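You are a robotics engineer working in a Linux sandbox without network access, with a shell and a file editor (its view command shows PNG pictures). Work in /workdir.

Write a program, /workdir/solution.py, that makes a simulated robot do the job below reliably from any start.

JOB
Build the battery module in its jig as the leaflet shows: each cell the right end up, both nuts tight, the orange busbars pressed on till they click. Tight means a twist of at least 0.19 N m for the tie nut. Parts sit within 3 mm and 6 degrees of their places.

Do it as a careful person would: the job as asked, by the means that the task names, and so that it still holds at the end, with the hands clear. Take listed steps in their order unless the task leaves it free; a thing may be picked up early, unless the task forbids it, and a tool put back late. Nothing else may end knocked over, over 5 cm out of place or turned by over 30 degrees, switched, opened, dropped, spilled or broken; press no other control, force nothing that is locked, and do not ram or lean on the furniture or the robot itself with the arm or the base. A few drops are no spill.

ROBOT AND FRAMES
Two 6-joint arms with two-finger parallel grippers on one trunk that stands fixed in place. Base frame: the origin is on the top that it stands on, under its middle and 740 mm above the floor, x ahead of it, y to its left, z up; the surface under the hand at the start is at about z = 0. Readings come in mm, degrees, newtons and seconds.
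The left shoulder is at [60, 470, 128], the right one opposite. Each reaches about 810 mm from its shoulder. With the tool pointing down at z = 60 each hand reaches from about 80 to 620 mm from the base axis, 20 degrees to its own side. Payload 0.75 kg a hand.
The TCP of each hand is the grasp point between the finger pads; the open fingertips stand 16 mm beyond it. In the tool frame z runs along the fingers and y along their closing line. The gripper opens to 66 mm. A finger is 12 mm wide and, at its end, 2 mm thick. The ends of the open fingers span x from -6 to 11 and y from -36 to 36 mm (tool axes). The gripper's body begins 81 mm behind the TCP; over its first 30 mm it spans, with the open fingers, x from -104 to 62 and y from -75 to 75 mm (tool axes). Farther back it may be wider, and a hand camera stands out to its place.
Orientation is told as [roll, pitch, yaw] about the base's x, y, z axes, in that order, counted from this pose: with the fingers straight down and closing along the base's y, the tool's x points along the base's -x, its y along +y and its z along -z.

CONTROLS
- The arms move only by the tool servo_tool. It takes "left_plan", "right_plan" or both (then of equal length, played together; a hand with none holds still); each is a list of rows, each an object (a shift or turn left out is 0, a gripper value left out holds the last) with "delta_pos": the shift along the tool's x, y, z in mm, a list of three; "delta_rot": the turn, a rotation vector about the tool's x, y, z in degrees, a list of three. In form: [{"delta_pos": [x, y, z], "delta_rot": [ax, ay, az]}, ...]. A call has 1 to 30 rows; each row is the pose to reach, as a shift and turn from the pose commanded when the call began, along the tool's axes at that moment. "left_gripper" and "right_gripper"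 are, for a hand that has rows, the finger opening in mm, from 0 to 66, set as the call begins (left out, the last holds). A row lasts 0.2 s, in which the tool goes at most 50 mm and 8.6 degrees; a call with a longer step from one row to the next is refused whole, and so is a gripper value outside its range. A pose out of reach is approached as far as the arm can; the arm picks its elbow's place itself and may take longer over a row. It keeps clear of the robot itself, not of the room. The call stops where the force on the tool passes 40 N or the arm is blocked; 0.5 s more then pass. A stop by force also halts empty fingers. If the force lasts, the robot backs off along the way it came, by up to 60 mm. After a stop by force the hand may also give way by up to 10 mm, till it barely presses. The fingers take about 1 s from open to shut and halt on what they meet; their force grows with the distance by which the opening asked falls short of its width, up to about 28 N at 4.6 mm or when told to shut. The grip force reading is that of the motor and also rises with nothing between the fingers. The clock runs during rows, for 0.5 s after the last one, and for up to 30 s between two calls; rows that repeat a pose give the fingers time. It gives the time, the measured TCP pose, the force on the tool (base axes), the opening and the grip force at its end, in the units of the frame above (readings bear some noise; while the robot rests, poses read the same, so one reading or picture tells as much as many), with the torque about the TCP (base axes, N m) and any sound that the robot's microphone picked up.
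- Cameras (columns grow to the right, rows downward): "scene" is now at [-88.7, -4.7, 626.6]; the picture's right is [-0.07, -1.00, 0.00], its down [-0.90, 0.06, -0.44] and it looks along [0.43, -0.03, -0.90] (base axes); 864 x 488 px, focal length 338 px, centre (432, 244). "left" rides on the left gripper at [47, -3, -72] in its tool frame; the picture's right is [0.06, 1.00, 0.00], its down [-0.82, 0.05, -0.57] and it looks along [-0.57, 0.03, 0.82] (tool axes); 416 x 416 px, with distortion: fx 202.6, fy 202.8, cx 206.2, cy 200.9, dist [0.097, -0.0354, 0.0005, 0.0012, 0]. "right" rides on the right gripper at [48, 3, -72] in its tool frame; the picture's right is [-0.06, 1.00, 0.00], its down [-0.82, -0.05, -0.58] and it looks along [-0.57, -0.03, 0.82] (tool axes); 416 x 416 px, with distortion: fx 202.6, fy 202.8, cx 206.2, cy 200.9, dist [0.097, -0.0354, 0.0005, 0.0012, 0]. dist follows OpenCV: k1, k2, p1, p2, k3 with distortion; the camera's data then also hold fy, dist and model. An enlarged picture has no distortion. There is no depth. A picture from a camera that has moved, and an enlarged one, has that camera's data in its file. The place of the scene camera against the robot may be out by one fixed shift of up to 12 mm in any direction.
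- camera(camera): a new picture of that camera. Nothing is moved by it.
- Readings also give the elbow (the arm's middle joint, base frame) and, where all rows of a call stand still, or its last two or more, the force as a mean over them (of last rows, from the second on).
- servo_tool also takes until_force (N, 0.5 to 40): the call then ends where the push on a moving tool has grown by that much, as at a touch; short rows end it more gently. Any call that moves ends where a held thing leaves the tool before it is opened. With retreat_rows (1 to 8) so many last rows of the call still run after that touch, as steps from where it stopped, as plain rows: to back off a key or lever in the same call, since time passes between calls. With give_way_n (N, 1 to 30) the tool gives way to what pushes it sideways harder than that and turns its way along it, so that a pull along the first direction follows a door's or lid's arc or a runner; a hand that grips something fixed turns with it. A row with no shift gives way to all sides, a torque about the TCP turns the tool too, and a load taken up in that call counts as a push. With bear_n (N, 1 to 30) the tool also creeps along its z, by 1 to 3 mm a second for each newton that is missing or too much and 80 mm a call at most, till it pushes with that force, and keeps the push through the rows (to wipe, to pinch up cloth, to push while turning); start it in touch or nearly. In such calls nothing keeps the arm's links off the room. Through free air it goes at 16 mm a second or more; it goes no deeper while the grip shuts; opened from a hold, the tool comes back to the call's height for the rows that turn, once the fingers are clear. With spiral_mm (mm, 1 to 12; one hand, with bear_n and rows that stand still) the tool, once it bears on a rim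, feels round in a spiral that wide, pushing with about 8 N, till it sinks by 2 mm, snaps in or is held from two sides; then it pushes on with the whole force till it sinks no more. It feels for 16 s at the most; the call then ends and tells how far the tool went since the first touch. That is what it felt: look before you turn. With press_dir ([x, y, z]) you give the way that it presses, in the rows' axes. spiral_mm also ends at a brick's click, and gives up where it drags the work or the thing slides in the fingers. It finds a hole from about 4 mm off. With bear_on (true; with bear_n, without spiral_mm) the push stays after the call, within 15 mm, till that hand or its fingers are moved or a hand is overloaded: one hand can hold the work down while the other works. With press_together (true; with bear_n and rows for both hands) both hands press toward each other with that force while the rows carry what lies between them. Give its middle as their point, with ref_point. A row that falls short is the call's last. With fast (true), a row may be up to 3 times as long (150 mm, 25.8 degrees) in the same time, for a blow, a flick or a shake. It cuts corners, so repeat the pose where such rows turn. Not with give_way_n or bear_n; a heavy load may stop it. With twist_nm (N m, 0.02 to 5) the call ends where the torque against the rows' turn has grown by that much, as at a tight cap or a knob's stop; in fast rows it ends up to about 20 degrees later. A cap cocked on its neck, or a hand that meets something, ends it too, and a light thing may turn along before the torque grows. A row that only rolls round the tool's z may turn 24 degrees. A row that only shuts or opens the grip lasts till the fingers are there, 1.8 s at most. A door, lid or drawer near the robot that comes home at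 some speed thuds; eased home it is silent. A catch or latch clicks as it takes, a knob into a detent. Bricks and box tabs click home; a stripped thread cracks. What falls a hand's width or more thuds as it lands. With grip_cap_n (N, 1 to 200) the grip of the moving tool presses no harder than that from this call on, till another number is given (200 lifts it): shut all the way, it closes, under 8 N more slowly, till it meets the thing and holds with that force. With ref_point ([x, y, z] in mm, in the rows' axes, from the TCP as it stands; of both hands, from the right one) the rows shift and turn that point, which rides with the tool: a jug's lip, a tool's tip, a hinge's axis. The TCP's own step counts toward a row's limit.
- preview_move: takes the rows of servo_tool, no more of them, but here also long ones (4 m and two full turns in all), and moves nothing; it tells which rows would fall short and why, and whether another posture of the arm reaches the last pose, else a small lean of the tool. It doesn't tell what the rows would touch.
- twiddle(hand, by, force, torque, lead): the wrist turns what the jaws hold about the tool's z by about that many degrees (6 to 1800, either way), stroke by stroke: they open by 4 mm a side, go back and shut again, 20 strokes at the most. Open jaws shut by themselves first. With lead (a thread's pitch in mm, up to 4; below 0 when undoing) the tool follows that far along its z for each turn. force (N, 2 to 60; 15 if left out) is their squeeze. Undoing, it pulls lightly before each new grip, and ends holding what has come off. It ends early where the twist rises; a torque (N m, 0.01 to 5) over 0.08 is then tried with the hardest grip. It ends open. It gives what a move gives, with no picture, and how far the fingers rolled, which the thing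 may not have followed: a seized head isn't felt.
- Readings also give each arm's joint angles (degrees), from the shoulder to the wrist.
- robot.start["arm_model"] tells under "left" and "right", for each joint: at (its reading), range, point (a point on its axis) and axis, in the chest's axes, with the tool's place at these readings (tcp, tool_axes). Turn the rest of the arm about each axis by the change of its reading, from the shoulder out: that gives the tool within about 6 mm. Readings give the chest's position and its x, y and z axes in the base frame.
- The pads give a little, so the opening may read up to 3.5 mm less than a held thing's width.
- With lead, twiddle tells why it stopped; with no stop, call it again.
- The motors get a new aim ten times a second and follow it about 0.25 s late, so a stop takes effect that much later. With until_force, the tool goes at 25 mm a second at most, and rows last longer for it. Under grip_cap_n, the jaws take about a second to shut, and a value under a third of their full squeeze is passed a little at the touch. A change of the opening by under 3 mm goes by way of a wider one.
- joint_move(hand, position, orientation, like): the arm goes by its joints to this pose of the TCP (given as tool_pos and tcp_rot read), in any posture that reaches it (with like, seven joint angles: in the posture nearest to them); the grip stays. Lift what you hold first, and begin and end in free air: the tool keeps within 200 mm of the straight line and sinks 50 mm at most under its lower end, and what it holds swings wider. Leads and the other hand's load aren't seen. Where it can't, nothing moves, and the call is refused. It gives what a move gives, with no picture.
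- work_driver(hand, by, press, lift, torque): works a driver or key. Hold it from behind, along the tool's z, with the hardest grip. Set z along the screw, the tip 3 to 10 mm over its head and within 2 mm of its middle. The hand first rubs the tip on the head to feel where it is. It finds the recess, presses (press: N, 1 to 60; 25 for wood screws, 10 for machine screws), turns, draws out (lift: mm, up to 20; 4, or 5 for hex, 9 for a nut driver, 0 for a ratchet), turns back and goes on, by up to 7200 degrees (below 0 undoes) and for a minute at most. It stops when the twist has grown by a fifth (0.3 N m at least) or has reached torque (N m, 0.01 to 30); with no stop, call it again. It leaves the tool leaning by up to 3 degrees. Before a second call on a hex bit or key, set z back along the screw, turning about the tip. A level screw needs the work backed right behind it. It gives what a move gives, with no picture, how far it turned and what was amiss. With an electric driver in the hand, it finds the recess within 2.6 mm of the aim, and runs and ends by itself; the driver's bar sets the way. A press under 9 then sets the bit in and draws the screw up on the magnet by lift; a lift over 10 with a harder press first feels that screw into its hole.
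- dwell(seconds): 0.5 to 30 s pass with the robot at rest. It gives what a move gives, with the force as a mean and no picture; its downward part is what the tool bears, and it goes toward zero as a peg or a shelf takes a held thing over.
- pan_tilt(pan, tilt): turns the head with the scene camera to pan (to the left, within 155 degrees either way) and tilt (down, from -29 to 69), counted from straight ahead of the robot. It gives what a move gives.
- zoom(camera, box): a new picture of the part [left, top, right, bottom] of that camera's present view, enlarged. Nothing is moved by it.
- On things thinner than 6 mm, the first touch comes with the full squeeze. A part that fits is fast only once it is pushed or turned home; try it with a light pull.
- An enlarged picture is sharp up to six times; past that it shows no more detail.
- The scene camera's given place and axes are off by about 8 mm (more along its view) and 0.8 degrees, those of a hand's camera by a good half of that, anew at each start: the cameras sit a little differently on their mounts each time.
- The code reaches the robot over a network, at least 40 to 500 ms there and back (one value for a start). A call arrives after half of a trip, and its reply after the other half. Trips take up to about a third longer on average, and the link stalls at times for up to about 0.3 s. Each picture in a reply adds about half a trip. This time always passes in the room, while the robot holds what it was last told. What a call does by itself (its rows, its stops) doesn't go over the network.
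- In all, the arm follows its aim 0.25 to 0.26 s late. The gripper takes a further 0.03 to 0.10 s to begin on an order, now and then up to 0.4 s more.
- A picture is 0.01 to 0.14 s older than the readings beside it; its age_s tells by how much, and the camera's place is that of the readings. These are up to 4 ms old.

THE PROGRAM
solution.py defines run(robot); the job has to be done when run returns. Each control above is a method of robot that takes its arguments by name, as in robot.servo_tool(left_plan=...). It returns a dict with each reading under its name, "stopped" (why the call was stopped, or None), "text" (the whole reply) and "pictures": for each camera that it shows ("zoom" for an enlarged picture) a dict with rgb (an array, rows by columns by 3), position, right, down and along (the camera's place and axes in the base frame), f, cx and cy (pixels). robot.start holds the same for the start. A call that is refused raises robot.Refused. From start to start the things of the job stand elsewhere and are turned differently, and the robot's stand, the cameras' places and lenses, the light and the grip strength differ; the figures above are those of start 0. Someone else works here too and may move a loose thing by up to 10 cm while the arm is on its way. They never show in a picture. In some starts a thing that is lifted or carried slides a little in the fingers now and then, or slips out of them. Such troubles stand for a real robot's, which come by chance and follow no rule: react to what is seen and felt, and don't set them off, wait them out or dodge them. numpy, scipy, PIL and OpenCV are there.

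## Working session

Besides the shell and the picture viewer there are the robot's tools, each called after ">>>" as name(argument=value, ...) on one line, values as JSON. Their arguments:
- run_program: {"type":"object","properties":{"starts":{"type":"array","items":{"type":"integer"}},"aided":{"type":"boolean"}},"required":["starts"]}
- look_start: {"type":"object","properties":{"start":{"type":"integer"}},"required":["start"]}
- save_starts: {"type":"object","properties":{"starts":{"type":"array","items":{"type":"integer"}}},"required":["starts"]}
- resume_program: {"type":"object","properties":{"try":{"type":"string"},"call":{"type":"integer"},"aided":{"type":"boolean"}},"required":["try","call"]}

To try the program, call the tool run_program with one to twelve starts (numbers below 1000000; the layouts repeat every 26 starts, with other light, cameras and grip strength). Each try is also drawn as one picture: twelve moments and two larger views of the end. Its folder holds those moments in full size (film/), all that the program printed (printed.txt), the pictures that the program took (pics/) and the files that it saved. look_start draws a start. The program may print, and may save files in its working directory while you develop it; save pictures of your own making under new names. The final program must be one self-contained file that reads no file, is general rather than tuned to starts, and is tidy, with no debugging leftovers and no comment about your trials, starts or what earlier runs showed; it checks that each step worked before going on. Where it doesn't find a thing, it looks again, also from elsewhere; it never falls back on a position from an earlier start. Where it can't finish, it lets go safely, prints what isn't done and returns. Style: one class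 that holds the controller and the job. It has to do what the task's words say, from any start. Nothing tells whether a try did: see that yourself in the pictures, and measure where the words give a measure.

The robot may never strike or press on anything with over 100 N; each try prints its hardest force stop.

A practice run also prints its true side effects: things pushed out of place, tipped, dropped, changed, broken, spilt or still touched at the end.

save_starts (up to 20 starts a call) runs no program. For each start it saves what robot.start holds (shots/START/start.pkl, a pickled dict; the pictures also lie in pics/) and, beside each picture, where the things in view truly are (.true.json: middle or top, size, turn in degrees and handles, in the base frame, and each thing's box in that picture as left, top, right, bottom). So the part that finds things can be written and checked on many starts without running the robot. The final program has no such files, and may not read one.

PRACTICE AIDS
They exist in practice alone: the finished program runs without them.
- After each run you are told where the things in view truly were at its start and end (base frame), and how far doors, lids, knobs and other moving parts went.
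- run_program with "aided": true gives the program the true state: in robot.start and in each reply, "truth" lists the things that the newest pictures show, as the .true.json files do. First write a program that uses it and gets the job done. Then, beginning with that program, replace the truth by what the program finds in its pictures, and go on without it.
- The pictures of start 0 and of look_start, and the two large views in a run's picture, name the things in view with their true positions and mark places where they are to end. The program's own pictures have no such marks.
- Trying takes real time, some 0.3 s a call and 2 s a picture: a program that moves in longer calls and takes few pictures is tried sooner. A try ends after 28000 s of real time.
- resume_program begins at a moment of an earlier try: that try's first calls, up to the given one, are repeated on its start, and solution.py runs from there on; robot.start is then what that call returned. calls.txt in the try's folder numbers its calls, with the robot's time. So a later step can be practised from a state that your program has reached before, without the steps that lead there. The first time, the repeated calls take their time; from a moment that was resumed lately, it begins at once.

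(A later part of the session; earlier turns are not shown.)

```bash
cd /workdir && cat src/c_parts.py
```

```text
# ---------------------------------------------------------------- the parts
# A part's origin is under its middle; x runs from the jig's red end to its black end.

JIG_TOP, HOLDER_TOP, SOCKET_FLOOR, SHOULDER, STUD_TOP = 10.0, 22.0, 4.0, 65.0, 93.0
COLUMNS, ROWS, STUDS = (np.arange(6) - 2.5) * 26.0, (-18.0, 18.0), (-106.0, 106.0)
FOOT = 120.0  # the radius of an arm's foot
CELL_LENGTH, PLATE_HEIGHT, UPPER_HEIGHT, NUT_HEIGHT, BUSBAR_HEIGHT = 70.0, 42.0, 14.0, 17.0, 24.0
SOCKETS = [(x, y) for x in COLUMNS for y in ROWS]


def jig_model():
    red, black = ((-129.7, -122), (-14, 14), (10, 20.5)), ((122, 129.7), (-14, 14), (10, 20.5))
    edges = [top((-135.2, 135.2), (-51.2, 51.2), JIG_TOP, LIGHT, step=4),
             outline(*red, RED, 'X', 2), outline(*black, DARK, 'x', 2)]
    edges += [ring((x, y, 13.2), 2.1, DARK, 8, least=0.49) for x in (-126, 126) for y in (-42, 42)]
    guides = [box((x - 9, x + 9), y, (10, 20)) for x in (-66, 66) for y in ((-40, -31), (31, 40))]
    return model(edges, [box((-136, 136), (-52, 52), (0, JIG_TOP)), box(*red), box(*black)] + guides)


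def lower_model():
    body = (-80, 80), (-30.5, 30.5), (0, HOLDER_TOP)
    red, black = ((-120, -80), (-15, 15), (0, 21)), ((80, 120), (-15, 15), (0, 21))
    edges = [outline(*body, DARK), outline(*red, RED, 'X', 2), outline(*black, DARK, 'x')]
    for x, y in SOCKETS:
        edges += [ring((x, y, HOLDER_TOP), 12.3, DARK, 14), ring((x, y, 4.1), 4.9, WARM, 8, least=0.88)]
    posts = [cylinder(x, r, z) for x in STUDS for r, z in ((6, (21, SHOULDER)), (3, (SHOULDER, STUD_TOP)))]
    tab = box((84, 90, 96, 116), (-11, -5, 5, 11), (21,))
    marks = [(tab * (-1, 1, 1), True), (tab, False)]
    return model(edges, [box(*body), box(*red), box(*black)] + posts, marks=marks)


def upper_model():
    body, tabs = ((-80, 80), (-30.5, 30.5)), ((-120, 120), (-15, 15))
    edges = [top(*body, UPPER_HEIGHT, LIGHT, 'yY'), top((-120, -82), tabs[1], UPPER_HEIGHT, LIGHT, 'xyY'),
             top((82, 120), tabs[1], UPPER_HEIGHT, LIGHT, 'XyY')]
    edges += [top(body[0], y, UPPER_HEIGHT, LIGHT, 'xX') for y in ((-30, -16), (16, 30))]
    edges += [ring((x, y, UPPER_HEIGHT), 5.4, DARK, 12) for x, y in SOCKETS]
    edges += [ring((x, 0, UPPER_HEIGHT), 3.4, DARK, 10) for x in STUDS]
    return model(edges, [box(*body, (0, UPPER_HEIGHT)), box(*tabs, (0, UPPER_HEIGHT))])


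def cell_model(plus_up):
    """A cell as it stands; its plus end has a red cap."""
    flank = np.arange(1.5, 69, 2.5)
    cap = flank > 60 if plus_up else flank < 10
    if plus_up:
        edges = [ring((0, 0, 69.3), 10.45, RED, 28, rim=True), ring((0, 0, 69.8), 4.4, LIGHT, 16),
                 faint(ring((0, 0, 0.5), 10.4, GREEN, 28, -Z, True))]
    else:
        edges = [ring((0, 0, 69.7), 10.45, GREEN, 28, rim=True), ring((0, 0, 70), 8.6, GREEN, 24, own=1),
                 faint(ring((0, 0, 1.3), 10.4, RED, 28, -Z, True))]
    flanks = [(0, 10.5, flank[cap], RED), (0, 10.5, flank[~cap], GREEN)]
    return model(edges, [cylinder(0, 10.5, (0.5, 69.5))], flanks, [(cylinder(0, 7.5, (69.5,)), plus_up)])


def plate_model():
    """The plate has a pink pad on each side."""
    face = (-98.4, 98.4), (-5.5, 5.5), PLATE_HEIGHT - 0.2, LIGHT
    edges = [top(*face, 'yY'), top(*face, 'xX', 1.5)]
    for side in (-1, 1):
        edges += [line((-75, 6 * side, 1.8), (75, 6 * side, 1.8), Z, side * Y, RED)]
        edges += [line((x, 6 * side, 4), (x, 6 * side, 38), -np.sign(x) * X, side * Y, RED, step=2) for x in (-78.3, 78.3)]
    return model(edges, [box((-98.5, 98.5), (-5.6, 5.6), (0, PLATE_HEIGHT))], bevel=1.0)


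def nut_model():
    """The nut's knurled body stands on a narrow collar; its faces are brighter than its flanks."""
    edges = [ring((0, 0, 16.7), 12.7, WARM, 36, rim=True), ring((0, 0, 5.7), 12.7, WARM, 36, -Z, True),
             ring((0, 0, 16.15), 3.3, DARK, 12), ring((0, 0, 0.85), 3.3, DARK, 12, -Z, least=0.3),
             faint(ring((0, 0, 16.3), 12.7, LIGHT, 36, None, least=0.2))]
    for r, z in ((12.7, 6.1), (6.8, 0.3)):
        edges.append(faint(ring((0, 0, z), r, LIGHT, 36, None, least=0.65)))
        edges[-1][:, 9:12] = (edges[-1][:, 9:12] - Z) / np.sqrt(2)
    solids = [cylinder(0, 12.7, (6, NUT_HEIGHT)), cylinder(0, 7, (0, 6))]
    return model(edges, solids, [(0, 12.7, np.arange(7.5, 16, 1.5), WARM)])


def busbar_model():
    """The busbar's sheet stands on four pegs and has a handle."""
    sheet, handle = ((-23.9, 23.9), (-26.9, 26.9), (5, 9.7)), ((-6.8, 6.8), (-17.8, 17.8), (9.7, BUSBAR_HEIGHT))
    pegs = box((-17, 17), (-22, 22), (0, 5))
    return model([outline(*sheet, RED, step=2), faint(outline(*handle, RED, 'z'))], [box(*sheet), box(*handle), pegs])


def finger_model(opening):
    """The two wedge-shaped fingers and the hand behind them, in the tool's frame."""
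    edges = []
    solids = [box((-30, 33), (-75, 75), (-111, -81)), box((-35, 35), (-40, 40), (-230, -111)),
              box((-104, -35), (-28, 28), (-165, -85))]
    for side in (-1, 1):
        def at(x, y, back):
            return x, side * (opening / 2 + y), 16.0 - back
        edges += [line(at(7.9, 1.8, 0), at(14.9, 16.1, 34), -Z - X, -Z, DARK, step=1.5),
                  line(at(-2.0, 0, 0), at(-14.3, 3.4, 34), side * Y, -Z, DARK, step=1.5),
                  line(at(-1.0, 0, 0), at(6.9, 0, 0), side * Y, -Z, DARK, step=1.0)]
        wedge = [at(x, y, 0) for x in (-2, 7.9) for y in (0, 1.8)]
        wedge += [at(x, y, 52) for x in (-20.8, 18.7) for y in (5.2, 23.6)]
        solids += [np.array(wedge), np.array([at(x, y, b) for x in (-27, 33) for y in (6, 27) for b in (54, 97)])]
    return model(edges, solids)


def leaflet_model():
    """The leaflet's stand, with its origin in the middle of its foot; it leans back along x."""
    edges = [line((0, -210, 0), (0, 210, 0), X, Z, LIGHT, step=8)]
    edges += [line((3, y, 4), (40, y, 61), -np.sign(y) * Y, Z, LIGHT) for y in (-214, 214)]
    return model(edges, [np.array([(x, y, z) for x, z in ((0, 0), (165, 253), (330, 0)) for y in (-214, 214)])])


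def stand_model():
    """The robot's pole and the feet of its arms."""
    feet = [cylinder(60, r, (0, z)) + y * Y for y in (-470, 470) for r, z in ((FOOT, 20), (108, 70), (70, 190))]
    return model([ring((0, 0, 0), 45, DARK)], [cylinder(0, 50, (0, 20)), cylinder(0, 35, (0, 600))] + feet)


MODELS = dict(leaflet=leaflet_model(), stand=stand_model(), jig=jig_model(), lower=lower_model(), upper=upper_model(),
              plus=cell_model(True), minus=cell_model(False), plate=plate_model(), nut=nut_model(),
              busbar=busbar_model())


def sought(level, yaws, grid, slack, rock, floor=-99.0):
    """A kind of part rests at a level, give or take `slack` mm and `rock` degrees; below `floor` it is hidden."""
    spin = 20.0 if len(yaws) > 1 else 0.0
    return dict(level=level, yaws=yaws, grid=grid, floor=floor, resting=[30.0, 30.0, slack, rock, rock, spin])


def held(width, opening, pad, top, mass, grips, spins):
    """The fingers close along the part's y at the height `pad`.

    A grip is a tilt of the hand and a shift from the part's middle, both toward the camera; the first is the best.
    """
    return dict(width=width, opening=opening, pad=pad, top=top, mass=mass, grips=grips, spins=spins)


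def fitted(approach, mouth, stages, play, ends=(0,), rest=0.0, give=5.0, proud=4.0):
    """Heights over the seat: where the part arrives, where it may catch, where it is lowered to, where it rests.

    At its mouth, the points `ends` along its underside have to be right within `play` mm.
    A part has caught on something if it seems `give` mm too high on its way down, or `proud` mm in the end.
    """
    return dict(approach=approach, mouth=mouth, stages=stages, play=play, keys=box(ends, (0,), (0,)), rest=rest,
                give=give, proud=proud)


def rolling(probes, blur, rests, righting):
    """A round part may fall over; it is then found by probes about its middle, which weigh green, red and brass.

    It rests at one of some tilts, or with none given anyhow.  It is stood up by grips that are given as
    (cost, tilt of the hand against its axis, pad), those that suit a lying part best coming first.
    """
    return dict(probes=np.array(probes), blur=blur, rests=rests, righting=righting)


ANY_SPIN = range(0, 360, 20)
CENTRED = [(tilt, 0) for tilt in (8, 0, 14, 20, 26, 32)]
ANYWHERE = [(tilt, shift) for shift in (0, -25, 25) for tilt, _ in CENTRED]
BETWEEN_POSTS = [(12, 0), (6, 0), (17, 0), (12, -20), (12, -35), (22, -35), (6, 18), (0, 30), (-8, 38)]
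CELL = Record(**sought(4, [0], 1.0, 0.4, 1.0, 28.0), **held(21, 33, 59, CELL_LENGTH, 0.05, CENTRED, ANY_SPIN),
              **fitted(82, 18, (10, -3), 0.7, proud=8.0),
              **rolling([(0, 0, z, z < 30, 2 * (z > 30), 0) for z in np.linspace(-31, 31, 8)], 4.0, (),
                        [(0, 58, 59), (0, 35, 59), (0, 10, 59), (1, 70, 59), (3, 78, 59), (2, 58, 45), (12, 140, 12)]
                        + [(9 + (pad != 35), tilt, pad) for pad in (35, 55, 15) for tilt in (90, -90)]))
NUT = Record(**sought(0, [0], 1.0, 0.2, 0.2), **held(26, 38, 11, NUT_HEIGHT, 0, [(0, 0)], ANY_SPIN),
             **fitted(40, 14, (12, 10, 8, 3), 0.5, rest=6.0),
             **rolling([(*point, 0, 0, 1) for r, z in ((11.7, (-2, 7.5)), (5.8, (-7.5,))) for point in cylinder(0, r, z)],
                       1.0, (0, 44, 90, 180),
                       [(0, 48, 11), (0, 35, 11), (0, 20, 11), (16, 90, 11), (16, -90, 11), (8, 138, 6.5),
                        (30, 180, 8)]))
KINDS = dict(  # in the order in which they are sought
    jig=Record(**sought(0, range(-130, -49, 2), 2.0, 0.2, 0.05)),
    leaflet=Record(**sought(0, range(-30, 31, 2), 4.0, 6.0, 1.0)),
    lower=Record(**sought(0, range(0, 360, 3), 2.0, 0.2, 0.1), **held(61, 66, 11, HOLDER_TOP, 0.1, BETWEEN_POSTS, (0,)),
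                 **fitted(45, 10, (3, 0, -3), 1.0, (-100, 100), give=8.0)),
    upper=Record(**sought(0, range(0, 180, 3), 2.0, 0.2, 0.1), **held(61, 66, 9, UPPER_HEIGHT, 0.05, ANYWHERE, (0, 180)),
                 **fitted(50, 28, (22, 10, -3), 0.8, STUDS, proud=5.0)),
    plus=CELL,
    minus=CELL,
    plate=Record(**sought(0, range(0, 180, 3), 2.0, 0.2, 0.2), **held(12, 30, 37, PLATE_HEIGHT, 0.1, ANYWHERE, (0, 180)),
                 **fitted(82, 52, (37, 21), 0.8, (-85, 85))),
    busbar=Record(**sought(5, range(0, 180, 6), 2.0, 1.5, 3.0), **held(36, 47, 18, BUSBAR_HEIGHT, 0, CENTRED, (0, 180)),
                  **fitted(30, 5, (-3, -8, -14, -20), 0.8, (-13, 13))),
    nut=NUT)


def places(name, kind, on, spots):
    return [Record(name=name, kind=kind, on=on, seat=pose(spot)) for spot in spots]


LEAFLET = (places('the lower holder', 'lower', 'jig', [JIG_TOP * Z])
           + places('a minus-up cell', 'minus', 'lower', box(COLUMNS[4::-2], ROWS, [SOCKET_FLOOR]))
           + places('a plus-up cell', 'plus', 'lower', box(COLUMNS[5::-2], ROWS, [SOCKET_FLOOR]))
           + places('the cooling plate', 'plate', 'lower', [HOLDER_TOP * Z])
           + places('the upper holder', 'upper', 'lower', [SHOULDER * Z])
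           + places('a tie nut', 'nut', 'upper', box(STUDS[::-1], [0], [UPPER_HEIGHT]))
           + places('a busbar', 'busbar', 'upper', box((-52, 0, 52), [0], [UPPER_HEIGHT - 4.5])))
PITCH, STROKE = 1.0, 170.0  # of the nuts' thread, and of the wrist that turns them
TIGHT = 0.4  # N m as read, which includes the wrist's friction
```

```bash
cd /workdir && cat src/f_job.py
```

```text
    # ------------------------------------------------------------ finding the parts

    def aim_head(self, pan, tilt):
        self.call('pan_tilt', pan=pan, tilt=tilt)
        told = camera_pose(self.robot.camera(camera='scene')['pictures']['scene'])
        self.put(self.head, None, told, [10, 10, 10, 0.7, 0.7, 0.7])

    def add_part(self, kind, T):
        """A part that may rest on the table about there."""
        part = self.spare.pop() if self.spare else self.add_body(kind)
        part.kind, part.shape, part.floor, part.fallen = kind, MODELS[kind], KINDS[kind].floor, False
        self.put(part, None, T, KINDS[kind].resting)
        self.parts.append(part)
        return part

    def forget(self, part):
        self.parts.remove(part)
        self.placed = None if part is self.placed else self.placed
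        self.spare.append(part)

    def loose(self, kind):
        return [part for part in self.parts if part.kind == kind and part.parent is None]

    def missing(self):
        """How many more of each kind have to be found."""
        wanted = Counter(['jig', 'leaflet'] + [place.kind for place in self.todo[bool(self.placed):]])
        return {kind: wanted[kind] - len(self.loose(kind)) for kind in KINDS if wanted[kind] > len(self.loose(kind))}

    def is_taken(self, T):
        """Whether a known thing already is where another would stand."""
        spots = [T[:3, 3] + height * Z for height in (4, 12)]
        return any(depth_in(other.shape, apply(inv(self.where(other)), spots)).max() > -6 for other in self.parts)

    def find(self, kind, views):
        """Adds the best places for the missing parts of a kind in views of the table."""
        spec, count, spots, graded = KINDS[kind], self.missing().get(kind, 0), [], []
        for view, area in views if count else []:
            found = search_table(view, self.where(view.camera), MODELS[kind], spec.level, area, spec.yaws, spec.grid)
            if kind == 'lower':  # only their colours tell its ends apart
                found += [(score, T @ pose(yaw=180)) for score, T in found]
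            spots += [(score - sum(norm(T[:3, 3] - spot) < 8 for spot in self.doubted), T, view)
                      for score, T in found if score > 0.3]
        for score, T, view in sorted(spots, key=lambda spot: -spot[0]):
            if len(graded) < 2 * count + 6 and not self.is_taken(T):
                part = self.add_part(kind, T)
                fit = self.fit(view, part, within=1.5 + spec.grid)
                graded += [(score + fit.share, T, view)] if fit and fit.good else []
                self.forget(part)
        for grade, T, view in sorted(graded, key=lambda spot: -spot[0]):
            if kind in self.missing() and not self.is_taken(T):
                part = self.add_part(kind, T)
                self.note_find(kind, grade, T, [g[0] for g in graded])  #dev
                if not self.match(view, part, within=1.5 + spec.grid):
                    self.forget(part)

    def clue(self, view, spot, blur):
        """The colours in a view of a spot that no known part explains, blurred by so many mm."""
        inward, unknown = inv(self.where(view.camera)), np.ones(view.size[::-1], np.uint8)
        for part in self.parts:
            corners = apply(inward @ self.where(part), part.shape.corners)
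            if part.kind not in ('jig', 'lower', 'upper') and corners[:, 2].min() > 20:
                cv2.fillConvexPoly(unknown, cv2.convexHull(project(view, corners).astype(np.int32)), 0)
        colours = np.float32((colour_masks(view) - 0.3) * cv2.erode(unknown, np.ones((7, 7), np.uint8))[..., None])
        return Record(view=view, inward=inward,
                      colours=cv2.GaussianBlur(colours, (0, 0), blur * view.f / apply(inward, spot)[2]))

    def find_stray(self, kinds, views):
        """Looks for a cell or nut that has got away where the most of its colour is that no known part explains."""
        spec, best = KINDS[kinds[0]], Record(colour=0.15, spot=None)
        for view, (x, y) in views:
            grid = box(np.arange(*x, 4.0), np.arange(*y, 4.0), [spec.top / 2])
            clue = self.clue(view, grid.mean(0), 4.0)
            colour = pixels_at(view, clue.colours, apply(clue.inward, grid)) @ spec.probes[0, 3:]
            if colour.max() > best.colour:
                best = Record(colour=colour.max(), spot=grid[colour.argmax()], view=view)
        if best.spot is not None:
            self.examine(kinds, best.spot, best.view)
            self.park()

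    def examine(self, kinds, spot, overview):
        """Adds the cell or nut that is near a spot, however it lies."""
        spec = KINDS[kinds[0]]
        clues = [self.clue(overview, spot, 4.0)]
        for arm in self.look_round(spot):
            view = self.picture(arm.camera, spot + box(*[(-80, 80)] * 3))
            for part in self.parts:
                self.match(view, part)
            clues.append(self.clue(view, spot, spec.blur))
        heights = [apply(at_rest(kinds[0], tilt), spec.top / 2 * Z)[2] for tilt in spec.rests]
        ranges = [(np.r_[spot[:2], z, 0, tilt], np.array([40, 40, 1, 180, 0])) for z, tilt in zip(heights, spec.rests)]
        found = [search_colours(clues, spec.probes, *limits)
                 for limits in ranges or [(np.r_[spot, 0, 90], np.array([50, 50, 50, 180, 90]))]]
        middle = max(found, key=lambda result: result[0])[1]
        self.note_clues(kinds, spot, clues, found)  #dev
        kind = max(kinds, key=lambda kind: 0.7 - middle[2, 2] if kind == 'minus' else middle[2, 2])
        for flip in {'plus': (0, 180), 'minus': (180, 0), 'nut': (0,)}[kind]:
            part = self.add_part(kind, np.eye(4))
            self.put(part, None, middle @ pose(axes=rot(flip * X)) @ pose(-spec.top / 2 * Z), np.zeros(6))
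            self.loosen(part, [2, 2, 1, 1, 1, 8] if spec.rests else [3, 3, 7, 8, 8, 6], middle[:3, 3])
            part.floor, part.fallen = part.floor if abs(middle[2, 2]) > 0.7 else -99.0, lean(part.T) > 18
            self.note('stray', kind, 0, middle[:3, 3], part.T[:3, 2])  #dev
            if self.match(view, part):
                self.match(overview, part)
                return
            self.forget(part)

    def look_round(self, spot):
        """Brings a hand's camera to three sides of a spot in turn, and gives its arm each time."""
        def viewpoint(arm, turn):
            yaw = heading(arm.chain.points[0] - spot) + turn
            return hand_pose(apply(pose(spot, yaw=yaw), (70, 0, 140)), yaw)
        arm = min(self.arms, key=lambda arm: self.strain(arm, viewpoint(arm, 0)))
        for turn in (70, -70, 0):
            self.park(but=arm)
            self.travel(arm, viewpoint(arm, turn), 66)
            yield arm

    def area_view(self, x, y):
        """An enlarged scene picture of an area of the table, with that area."""
        return self.picture(self.head, box(np.add(x, (-90, 90)), np.add(y, (-60, 60)), (0,))), (x, y)

    def survey(self):
        """Checks where the loose parts are and finds the missing ones, with the hands' cameras if need be."""
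        self.park()
        views = [self.area_view(x, y) for x in ((-80, 150), (150, 380), (380, 620))
                 for y in ((-660, -220), (-220, 220), (220, 660))]
        for part in [part for kind in KINDS if kind != 'jig' for part in self.loose(kind)]:
            fits = [self.fit(view, part) for view, _ in views]
            if any(fits) and not any(fit.good for fit in fits if fit):
                self.forget(part)
        for spec in (CELL, CELL, NUT) if self.built else ():
            short = [kind for kind in Counter(self.missing()).elements() if KINDS[kind] is spec]
            if 0 < len(short) <= 2:
                self.find_stray(short, views)
        for kind in self.missing():
            if kind == 'minus' and self.loose('plus'):  # their tray shows them best in a picture of its own
                spots = np.array([self.where(cell)[:2, 3] for cell in self.loose('plus')])
                x, y = np.c_[spots.min(0) - 60, spots.max(0) + 60]
                views.insert(0, (self.picture(self.head, box(x, y, (20, 74))), (x, y)))
            self.find(kind, views)
        for arm in self.arms:
            for x, y in ((380, 330), (330, 90), (150, 200)):
                if set(self.missing()) - {'leaflet'}:
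                    self.look_from_above(arm, x, y * arm.side)
        self.park()

    def look_from_above(self, arm, x, y):
        """Looks for the missing parts with a hand's camera."""
        self.park(but=arm)
        self.travel(arm, hand_pose((x, y, 230), heading((x, y) - arm.chain.points[0, :2]), 0), 66)
        view = self.picture(arm.camera)
        for part in list(self.parts):
            self.match(view, part)
        for kind in self.missing():
            self.find(kind, [(view, ((x - 220, x + 220), (y - 220, y + 220)))])

    def bare_spots(self, radius):
        """Points in front of the robot around which the scene camera shows nothing but table."""
        self.park()
        view, (x, y) = self.area_view((40, 460), (-330, 330))
        grid = np.stack(np.meshgrid(np.arange(*x, 2.0), np.arange(*y, 2.0), [0.0], indexing='ij'), -1)[:, :, 0]
        u = project(view, apply(inv(self.where(self.head)), grid)).astype(np.float32)
        flat = cv2.remap(view.tints[..., 1:], u[..., 0], u[..., 1], cv2.INTER_LINEAR)
        unlike = abs(flat - np.median(flat, axis=(0, 1))) * (0.4, 1, 1, 1) > 0.15
        edge = abs(flat - cv2.blur(flat, (5, 5))) > 0.06
        room = 2 * cv2.distanceTransform(np.pad(~(unlike | edge).any(2), 1).astype(np.uint8), cv2.DIST_L2, 5)
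        return grid[::12, ::12][room[1:-1:12, 1:-1:12] > radius]

    def calibrate(self, arm):
        """Learns where the hand's camera sits from the fingers, and the joints' errors from views of the jig."""
        for opening in (24, 66):
            self.grip(arm, opening)
            tips = apply(self.where(arm.tool), box((-9, 9), (-opening, opening), (-20, 16)))
            self.match(self.picture(arm.camera, tips), arm.fingers)
        jig = self.built['jig']
        for turn, tilt, height in ((0, 15, 190), (40, 5, 160), (-35, 20, 160)):
            centre = self.where(jig)[:3, 3]
            back = (arm.chain.points[0] - centre) * (1, 1, 0)
            at = centre + back / norm(back) * max(60.0, norm(back) - 470) + height * Z
            self.travel(arm, hand_pose(at, heading(back) + turn, tilt))
            self.inspect(arm.camera, jig, self.around(jig, 150))
        self.park()
```

```bash
cd /workdir && cat src/g_steps.py
```

```text
    # ------------------------------------------------------------ taking a part

    def strain(self, arm, T, part=None):
        """How awkward a pose of the tool is: out of reach, near a joint's end, or near the table or other things.

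        If the hand is to take a part, its open fingers need room too.
        """
        chain, inner = self.as_read(arm, T)
        q = posture(chain, inner)
        miss = norm(gap(inner, forward(chain, q)[0]))
        room = np.minimum(q - chain.low, chain.high - q)
        cost = 200 * miss + np.maximum(8 - room, 0).sum() + 0.02 * abs(q[5])
        cost += 0.5 * max(0.0, 52 - q[2]) + 3 * max(0.0, 20 - q[4])  # neither elbow nor wrist should be straight
        fingers = finger_points(KINDS[part.kind].opening) if part else np.zeros((0, 3))
        points = apply(T, np.vstack([HAND, fingers]))
        cost += max(0.0, 20 - points[:len(HAND), 2].min()) ** 2 / 10
        for thing in self.parts + [self.stand]:
            if thing is not arm.load and thing is not part:
                by_hand, by_fingers = np.split(depth_in(thing.shape, apply(inv(self.where(thing)), points)), [len(HAND)])
                cost += (20 + by_hand).max(initial=0) ** 2 / 10 + (3 + by_fingers).max(initial=0) ** 2 / 3
        return cost

    def distrust(self, T):
        """A strain that grows each time that a pose of the tool is tried in the same step."""
        return 10 * sum(norm(gap(T, earlier)) < 15 for earlier in self.tried)

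    def grips_for(self, place):
        """Strain, arm and grip for each way of lowering a part into a place, the handiest first."""
        spec, seat, options = KINDS[place.kind], self.seat(place), []
        for arm in self.arms:
            for side in (0, 180):
                for tilt, shift in spec.grips:
                    grip = grip_pose(place.kind, side, tilt, shift)
                    cost = max(self.strain(arm, raised(seat, height) @ grip) for height in (0, spec.mouth + 15))
                    options.append((cost + 0.5 * abs(tilt - spec.grips[0][0]) + 0.3 * abs(shift), arm, grip))
        return sorted(options, key=lambda option: option[0])

    def choose(self, part, grips):
        """The one of these grips that is best also for picking the part up, and from which side."""
        best = Record(cost=np.inf)
        for cost, arm, grip in grips:
            for spin in KINDS[part.kind].spins:
                T = self.where(part) @ pose(yaw=spin) @ grip
                total = cost + self.distrust(T)
                total += 300 * max(0.0, abs(T[2, 1]) - 0.1) + 5 * max(0.0, 135 - lean(T))  # it has to come from above
                if total < best.cost - 1.5:
                    total += max(self.strain(arm, raised(T, height), part) for height in (0, 50))
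                    if total < best.cost:
                        best = Record(cost=total, arm=arm, grip=grip, spin=spin)
        self.note('choice', part.kind, best.arm.name, round(best.cost, 1), round(grips[0][0], 1), best.spin, gap(best.grip, pose(axes=DOWN)))  #dev
        return best

    def fetch(self, place):
        """Takes a part for a place, by way of the table if the arm that suits the place cannot reach it."""
        grips = self.grips_for(place)
        for part in self.loose(place.kind):
            self.put_right(part, grips[0][1])
        standing = [part for part in self.loose(place.kind) if not part.fallen]
        if not standing:
            raise RuntimeError('none was found standing')
        part = min(standing, key=lambda other: norm(gap(self.where(other), self.seat(place))[:3]))
        choice = self.choose(part, grips)
        if choice.cost > grips[0][0] + AWKWARD and is_small(part):
            far = [(0.0, arm, grip_pose(part.kind, 0, 20)) for arm in self.arms]
            self.put_aside(self.take(part, self.choose(part, far)), taker=grips[0][1])
            choice = self.choose(part, grips)
        return self.take(part, choice)

    def put_right(self, part, taker):
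        """Stands a fallen part up, a quarter turn at a time; it may wait for more room.

        At first it may also be set down as it lies, but in a handier place.
        """
        most = lean(part.T) + 45
        while part.fallen:
            choice = self.choose(part, [(cost, arm, grip) for cost, grip in righting_grips(part.kind)
                                        for arm in self.arms if tilt_after(grip) < most])
            if choice.cost > AWKWARD and not all(other.fallen for other in self.loose(part.kind)):
                return
            self.put_aside(self.take(part, choice), taker)
            most = tilt_after(choice.grip)

    def spot(self, arm, part):
        """Makes sure that a loose part still is where it was, or very near."""
        for doubt in ([0.5, 0.5, 0, 0, 0, 0.5], [5.0, 5.0, 2.0, 1.5, 1.5, 5.0]):
            self.loosen(part, np.multiply(doubt, [1, 1, 1, 1, 1, part.fallen or len(KINDS[part.kind].yaws) > 1]))
            if self.inspect(arm.camera, part, self.around(part, 35)):
                return
        self.doubted.append(self.where(part)[:3, 3])
        self.forget(part)
        raise RuntimeError('it is not where it was seen')

    def take(self, part, choice):
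        """Grips a part and lifts it; gives the arm that holds it."""
        arm, spec = choice.arm, KINDS[part.kind]
        part.T = part.T @ pose(yaw=choice.spin)
        low = spec.top - spec.pad + 14

        def goal(height):
            return raised(self.where(part) @ choice.grip, height)
        self.tried.append(goal(0))
        self.park(but=arm)
        self.travel(arm, goal(low + 45), spec.opening)
        self.spot(arm, part)
        self.move(arm, goal(low))
        self.spot(arm, part)
        self.settle(arm, goal(low), box((0,), (-30, 30), (16,)), 1.0)
        self.move(arm, goal(0), 6.0, free=False)
        self.settle(arm, goal(0), [16 * Z], 1.0)
        self.grip(arm, 0)
        self.note('gripped', arm.opening, self.reply[arm.name + '_grasp_force'], gap(self.where(arm.tool), goal(0)))  #dev
        start, away = self.where(arm.tool), self.off_the_foot(part)
        if part.T[2, 3] < JIG_TOP - 2:
            part.home = pose(away) @ part.T
        arm.load, part.floor, part.grip = part, -99.0, choice.grip
        self.hand_over(part, arm.tool)
        self.loosen(part, [0.7, 1.2, 0.7, 1.2, 1.2, 1.2], PAD)
        for step in ([0.4 * away + 3 * Z] if away.any() else []) + [away + 45 * Z]:
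            self.move(arm, pose(step) @ start, 8.0, free=False)
        self.check_load(arm)
        return arm

    def off_the_foot(self, part):
        """The shift that brings a part on the table clear of the arms' feet."""
        points = apply(self.where(part), part.shape.rows[:, :3])
        away = min((((point - arm.chain.points[0]) * (1, 1, 0)) for arm in self.arms for point in points), key=norm)
        return away / norm(away) * np.clip(FOOT + 20 - norm(away), 0, 25)

    def holds(self, arm):
        width = KINDS[arm.load.kind].width
        return width - 5 < arm.opening < width + 2

    def check_load(self, arm, place=None):
        """Measures anew how the load sits in the fingers, where it may have slid, and where its place is."""
        part = arm.load
        if not self.holds(arm):
            raise RuntimeError('it is not in the hand')
        points = self.around(part)
        if place:
            points = np.vstack([points, apply(self.seat(place), box((-40, 40), (-40, 40), (20,)))])
        for doubt in (CREEP, SLIDE):
            self.loosen(part, doubt, PAD)
            seen = self.inspect(arm.camera, part, points)
            if place and not is_small(part):  # the hand's camera does not show how its ends lie
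                from_above = self.inspect(self.head, part, np.vstack([points, self.around(self.built['jig'])]))
                seen = from_above or (seen and part.kind != 'plate')
            if seen:
                self.note('in hand', gap(part.T, pose(axes=DOWN)), arm.opening)  #dev
                return
        raise RuntimeError('it sits badly in the hand')

    # ------------------------------------------------------------ setting it down

    def seat(self, place):
        return self.where(self.built[place.on]) @ place.seat

    def misfit(self, part, place):
        """How far the ends of a part's underside are from their places: sideways and upward."""
        keys = KINDS[part.kind].keys
        misses = apply(inv(self.seat(place)) @ self.where(part), keys) - keys
        return np.linalg.norm(misses[:, :2], axis=1).max(), misses[:, 2].max()

    def over(self, arm, seat, height):
        """The tool's pose that holds its load so high over a seat."""
        return raised(seat, height) @ inv(arm.load.T)

    def line_up(self, arm, place, height, tolerance):
        self.check_load(arm, place)
        goal = self.over(arm, self.seat(place), height)
        if lean(arm.load.grip @ arm.load.T) > 15 or self.strain(arm, goal) > 150:
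            raise RuntimeError('it has turned too far in the hand')
        self.settle(arm, goal, apply(arm.load.T, KINDS[place.kind].keys), tolerance)

    def feed_in(self, arm, place):
        """Lowers the load into its place; where it catches, lifts it and aims anew, and then a little aside."""
        spec = KINDS[place.kind]
        self.travel(arm, self.over(arm, self.seat(place), spec.approach))
        self.line_up(arm, place, spec.approach, 2.5)
        for aside in (0 * X, 0 * X, X, -X, Y, -Y):
            aim = Record(kind=place.kind, on=place.on, seat=place.seat @ pose(2 * spec.play * aside))
            self.move(arm, self.over(arm, self.seat(aim), spec.mouth + 4), 10.0, free=False)
            self.line_up(arm, aim, spec.mouth + 4, spec.play)
            if self.press_on(arm, aim) if place.kind == 'busbar' else self.slide_in(arm, aim):
                return
            self.lift(arm, max(0.0, spec.mouth + 4 - self.misfit(arm.load, place)[1]) + 2)
            self.loosen(arm.tool, WOBBLE)
            self.loosen(arm.load, SLIDE if is_small(arm.load) else CREEP, PAD)
        raise RuntimeError('it catches on its way in')

    def slide_in(self, arm, place):
        """Whether the load goes all the way down; one that catches may slide or turn in the fingers."""
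        spec, shove = KINDS[place.kind], 0.0
        for height in spec.stages:
            self.move(arm, self.over(arm, self.seat(place) @ pose(shove * X), height), 4.0, free=False)
            if place.kind == 'upper' and height > 0:
                self.rub(arm, place)
            self.check_load(arm, place)
            self.note('lowered', height, gap(inv(self.seat(place)) @ self.where(arm.load), np.eye(4)))  #dev
            sideways, upward = self.misfit(arm.load, place)
            if sideways > 3.5 or upward > max(height, spec.rest) + spec.give or lean(self.where(arm.load)) > 6:
                return False
            if place.kind == 'lower':  # an end that hangs on its stop comes off it when shoved toward the other end
                shove = np.clip(-100 * self.where(arm.load)[2, 0], -2.5, 2.5)
        return upward < max(height, spec.rest) + 3.5

    def rub(self, arm, place):
        """While the load rests on the mouth of its place, rubs it round in a widening spiral."""
        mouth = KINDS[place.kind].mouth
        for half in range(8):
            if self.misfit(arm.load, place)[1] < mouth - 3:
                return
            path = [arm.q]
            for angle in 180 * half + np.arange(30, 181, 30):
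                aside = pose(rot(angle * Z) @ X * (0.8 + angle / 500))
                path.append(inverse(*self.as_read(arm, self.over(arm, self.seat(place) @ aside, mouth - 6)), path[-1]))
            self.follow(arm, path[1:], free=False)
            self.note('rubbed', half, gap(inv(self.seat(place)) @ self.where(arm.load), np.eye(4)))  #dev

    def press_on(self, arm, place):
        """Whether the load clicks on; after the click it gets one more push."""
        for height in KINDS[place.kind].stages:
            self.move(arm, self.over(arm, self.seat(place), height), 4.0, free=False)
            self.note('pressed', height, gap(inv(self.seat(place)) @ self.where(arm.load), np.eye(4)))  #dev
            if self.clicked:
                self.move(arm, self.over(arm, self.seat(place), height - 7), 4.0, free=False)
                self.lift(arm, 0.0)
                return True
        return False

    def release(self, arm, parent, play):
        """Opens the fingers by so much; from now on the load rests on the parent."""
        part = arm.load
        self.hand_over(part, parent)
        self.grip(arm, min(66.0, KINDS[part.kind].width + play))
        self.loosen(part, [1.0, 1.0, 1.5, 1.0, 1.0, 1.0])
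        self.loosen(arm.tool, 0.5 * WOBBLE)
        arm.load = None

    def put_aside(self, arm, taker=None):
        """Sets the load on the table: a big part where it lay, a small one where it is best taken next."""
        part, tilt = arm.load, tilt_after(arm.load.grip)

        def toward(other, spot):
            return heading(other.chain.points[0] - spot)

        def cost(seat):
            taking, T = 0.0, self.over(arm, seat, 0)
            if tilt:
                taking = self.strain(arm, seat @ next(grip for _, grip in righting_grips(part.kind)
                                                      if tilt_after(grip) == tilt - 90))
            elif taker:
                taking = self.strain(taker, hand_pose(seat[:3, 3] + 30 * Z, toward(taker, seat[:3, 3])))
            return self.strain(arm, T) + self.distrust(T) + taking
        if not is_small(part):
            seats = [part.home, part.home @ pose(yaw=180)]
        elif tilt:
            seats = [pose(spot, yaw=yaw) @ at_rest(part.kind, tilt)
                     for spot in self.bare_spots(50)[::2] for yaw in range(0, 360, 45)]
        else:
            seats = [pose(spot, yaw=toward(arm, spot) - heading(part.T[0, :3]) + turn)
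                     for spot in self.bare_spots(34) for turn in ((0, -70, 70) if lean(part.grip) < 140 else (0,))]
        if not seats:
            raise RuntimeError('there is no room on the table')
        seat = min(seats, key=cost)
        self.note('aside', seat[:3, 3], cost(seat), len(seats), tilt)  #dev
        self.tried.append(self.over(arm, seat, 0))
        self.travel(arm, self.over(arm, seat, 25))
        seen = self.match(self.picture(arm.camera, self.around(part)), part)
        self.settle(arm, self.over(arm, seat, 25), [part.T[:3, 3]], 2.0)
        self.move(arm, self.over(arm, seat, -2 if part.kind == 'nut' else -4), 5.0, free=False)
        self.release(arm, None, 14)
        self.put(part, None, pose(part.T[:3, 3] * (1, 1, 0) + seat[2, 3] * Z, seat[:3, :3]), [3, 3, 0.2, 0.2, 0.2, 2])
        part.fallen = tilt > 0
        self.lift(arm, 45)
        if not seen and is_small(part):
            self.forget(part)
            raise RuntimeError('it sat badly in the hand when it was set down')

    # ------------------------------------------------------------ the nuts

    def screw_down(self, nut, place):
        """Turns a nut that sits on its stud, stroke by stroke, until it is tight."""
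        spec, arm = KINDS['nut'], self.grips_for(place)[0][1]
        self.put(nut, nut.parent, raised(place.seat, self.misfit(nut, place)[1]), [0.2, 0.2, 1.0, 0.2, 0.2, 0.0])
        behind = heading(arm.chain.points[0] - self.seat(place)[:3, 3])
        grip = grip_pose('nut', behind + STROKE / 2 - heading(self.seat(place)[:3, 0]), 0)
        self.park(but=arm)
        self.travel(arm, raised(self.where(nut) @ grip, 22), spec.opening)
        if not self.inspect(arm.camera, nut, self.around(nut, 50)):
            self.forget(nut)
            raise RuntimeError('it is not on its stud')
        self.settle(arm, raised(self.where(nut) @ grip, 22), [16 * Z], 1.5)
        self.move(arm, self.where(nut) @ grip, 6.0, free=False)
        for _ in range(int(2 * spec.rest / PITCH * 360 / STROKE)):
            self.settle(arm, self.where(nut) @ grip, [10 * Z], 1.0)
            start, height = arm.aim[5], self.misfit(nut, place)[1]
            self.grip(arm, 0)
            if abs(arm.opening - spec.width) > 5:
                raise RuntimeError('the fingers miss it')
            if height > spec.rest - 1.2:  # a light push until the thread has taken
                self.lift(arm, -2.0)
            tight = not self.roll(arm, STROKE, twist_nm=0.2) and self.tighten(arm)
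            self.grip(arm, spec.opening)
            self.roll(arm, arm.sense * (start - arm.aim[5]))
            nut.T = raised(nut.T, -np.clip(height, 0.0, PITCH * STROKE / 360))
            self.loosen(nut, [0, 0, 0.4, 0, 0, 0])
            self.inspect(arm.camera, nut, self.around(nut, 50))
            self.note('nut', gap(nut.T, place.seat))  #dev
            if tight:
                self.lift(arm, 45)
                if self.misfit(nut, place)[1] > 2.5:
                    raise RuntimeError('it binds before it is down')
                return
        raise RuntimeError('it does not get tight')

    def tighten(self, arm):
        """Turns on in small steps; True once the twist is high enough, or levels off well above what is needed."""
        twists = []
        while len(twists) < 10 and max(twists, default=0.0) < TIGHT:
            self.roll(arm, 2.0)
            twists.append(-forward(arm.chain, arm.q)[0][:3, 2] @ self.reply[arm.name + '_moment'])
        self.note('twists', np.array(twists))  #dev
        return max(twists) > 0.8 * TIGHT

    # ------------------------------------------------------------ the job

    def confirm(self, place):
        """Looks whether the part that was let go sits in its place; in doubt, looks again from other sides."""
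        part, spec, seen = self.placed, KINDS[place.kind], False
        nearby = [arm for arm in self.arms if not arm.parked]
        for arm in itertools.chain(nearby, self.look_round(self.seat(place)[:3, 3])):
            shown = self.inspect(arm.camera, part, self.around(part, 40))
            if not (shown and is_small(part)):
                self.park()
                shown = self.inspect(self.head, part, self.around(self.built['jig'], 40)) or shown
            sideways, upward = self.misfit(part, place)
            self.note('verified', shown, place.kind, gap(part.T, place.seat), round(sideways, 1), round(upward, 1))  #dev
            if shown and sideways < 6 and upward < spec.rest + spec.proud and lean(part.T) < 8:
                return
            seen = seen or shown
            self.loosen(part, np.full(6, 3.0))
        self.placed = None
        if not seen:
            self.forget(part)
            raise RuntimeError('it is not seen in its place')
        self.hand_over(part, None)
        raise RuntimeError('it does not sit in its place')

    def install(self, place):
        """One try at a step of the leaflet; a part that an earlier try has put in its place stays there."""
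        if not self.placed:
            arm, self.clicked = self.fetch(place), False
            self.feed_in(arm, place)
            self.placed = part = arm.load
            self.release(arm, self.built[place.on], 4 if place.kind == 'plate' else 6)
            if place.kind == 'plate':  # it drops the last bit, since the fingers do not fit between the cells
                part.T = raised(part.T, -self.misfit(part, place)[1])
            self.lift(arm, 45)
        self.confirm(place)
        if place.kind == 'nut':
            self.screw_down(self.placed, place)
        if place.kind == 'upper':  # the studs leave it no play
            self.put(self.placed, self.placed.parent, place.seat @ pose(yaw=180 * (self.placed.T[0, 0] < 0)), np.zeros(6))
        self.built[place.kind], self.placed, self.tried = self.placed, None, []

    def empty_hands(self):
        for arm in self.arms:
            if arm.load and self.holds(arm):
                self.put_aside(arm)
            elif not arm.parked:
                if arm.load:
                    self.forget(arm.load)
                    arm.load = None
                self.grip(arm, min(66.0, arm.opening + 10))
                self.lift(arm, 30)
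        self.park()

    def set_up(self):
        self.aim_head(0, 62)
        self.survey()
        if not self.loose('jig'):
            raise RuntimeError('the jig was not found')
        self.built['jig'] = self.loose('jig')[0]
        for arm in self.arms:
            self.calibrate(arm)

    def persist(self, name, step):
        """Tries a step until it works, each time anew with empty hands and a fresh look at the table."""
        for attempt in range(TRIES):
            try:
                if attempt:
                    self.empty_hands()
                    self.survey()
                step()
                return True
            except (RuntimeError, self.robot.Refused) as mishap:
                print(f'Trouble with {name}: {mishap}.')
                self.note('MISHAP', name, mishap)  #dev
        return False

    def build(self):
        if self.built or self.persist('the jig', self.set_up):
            while self.todo and self.persist(self.todo[0].name, lambda: self.install(self.todo[0])):
                self.todo.pop(0)
                self.checkpoint(str(len(LEAFLET) - len(self.todo)))  #dev
        self.persist('clearing the hands', self.empty_hands)
        print('Not done: ' + ', '.join(place.name for place in self.todo) if self.todo else 'The module is built.')


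def run(robot):
    Assembler(robot).build()
```

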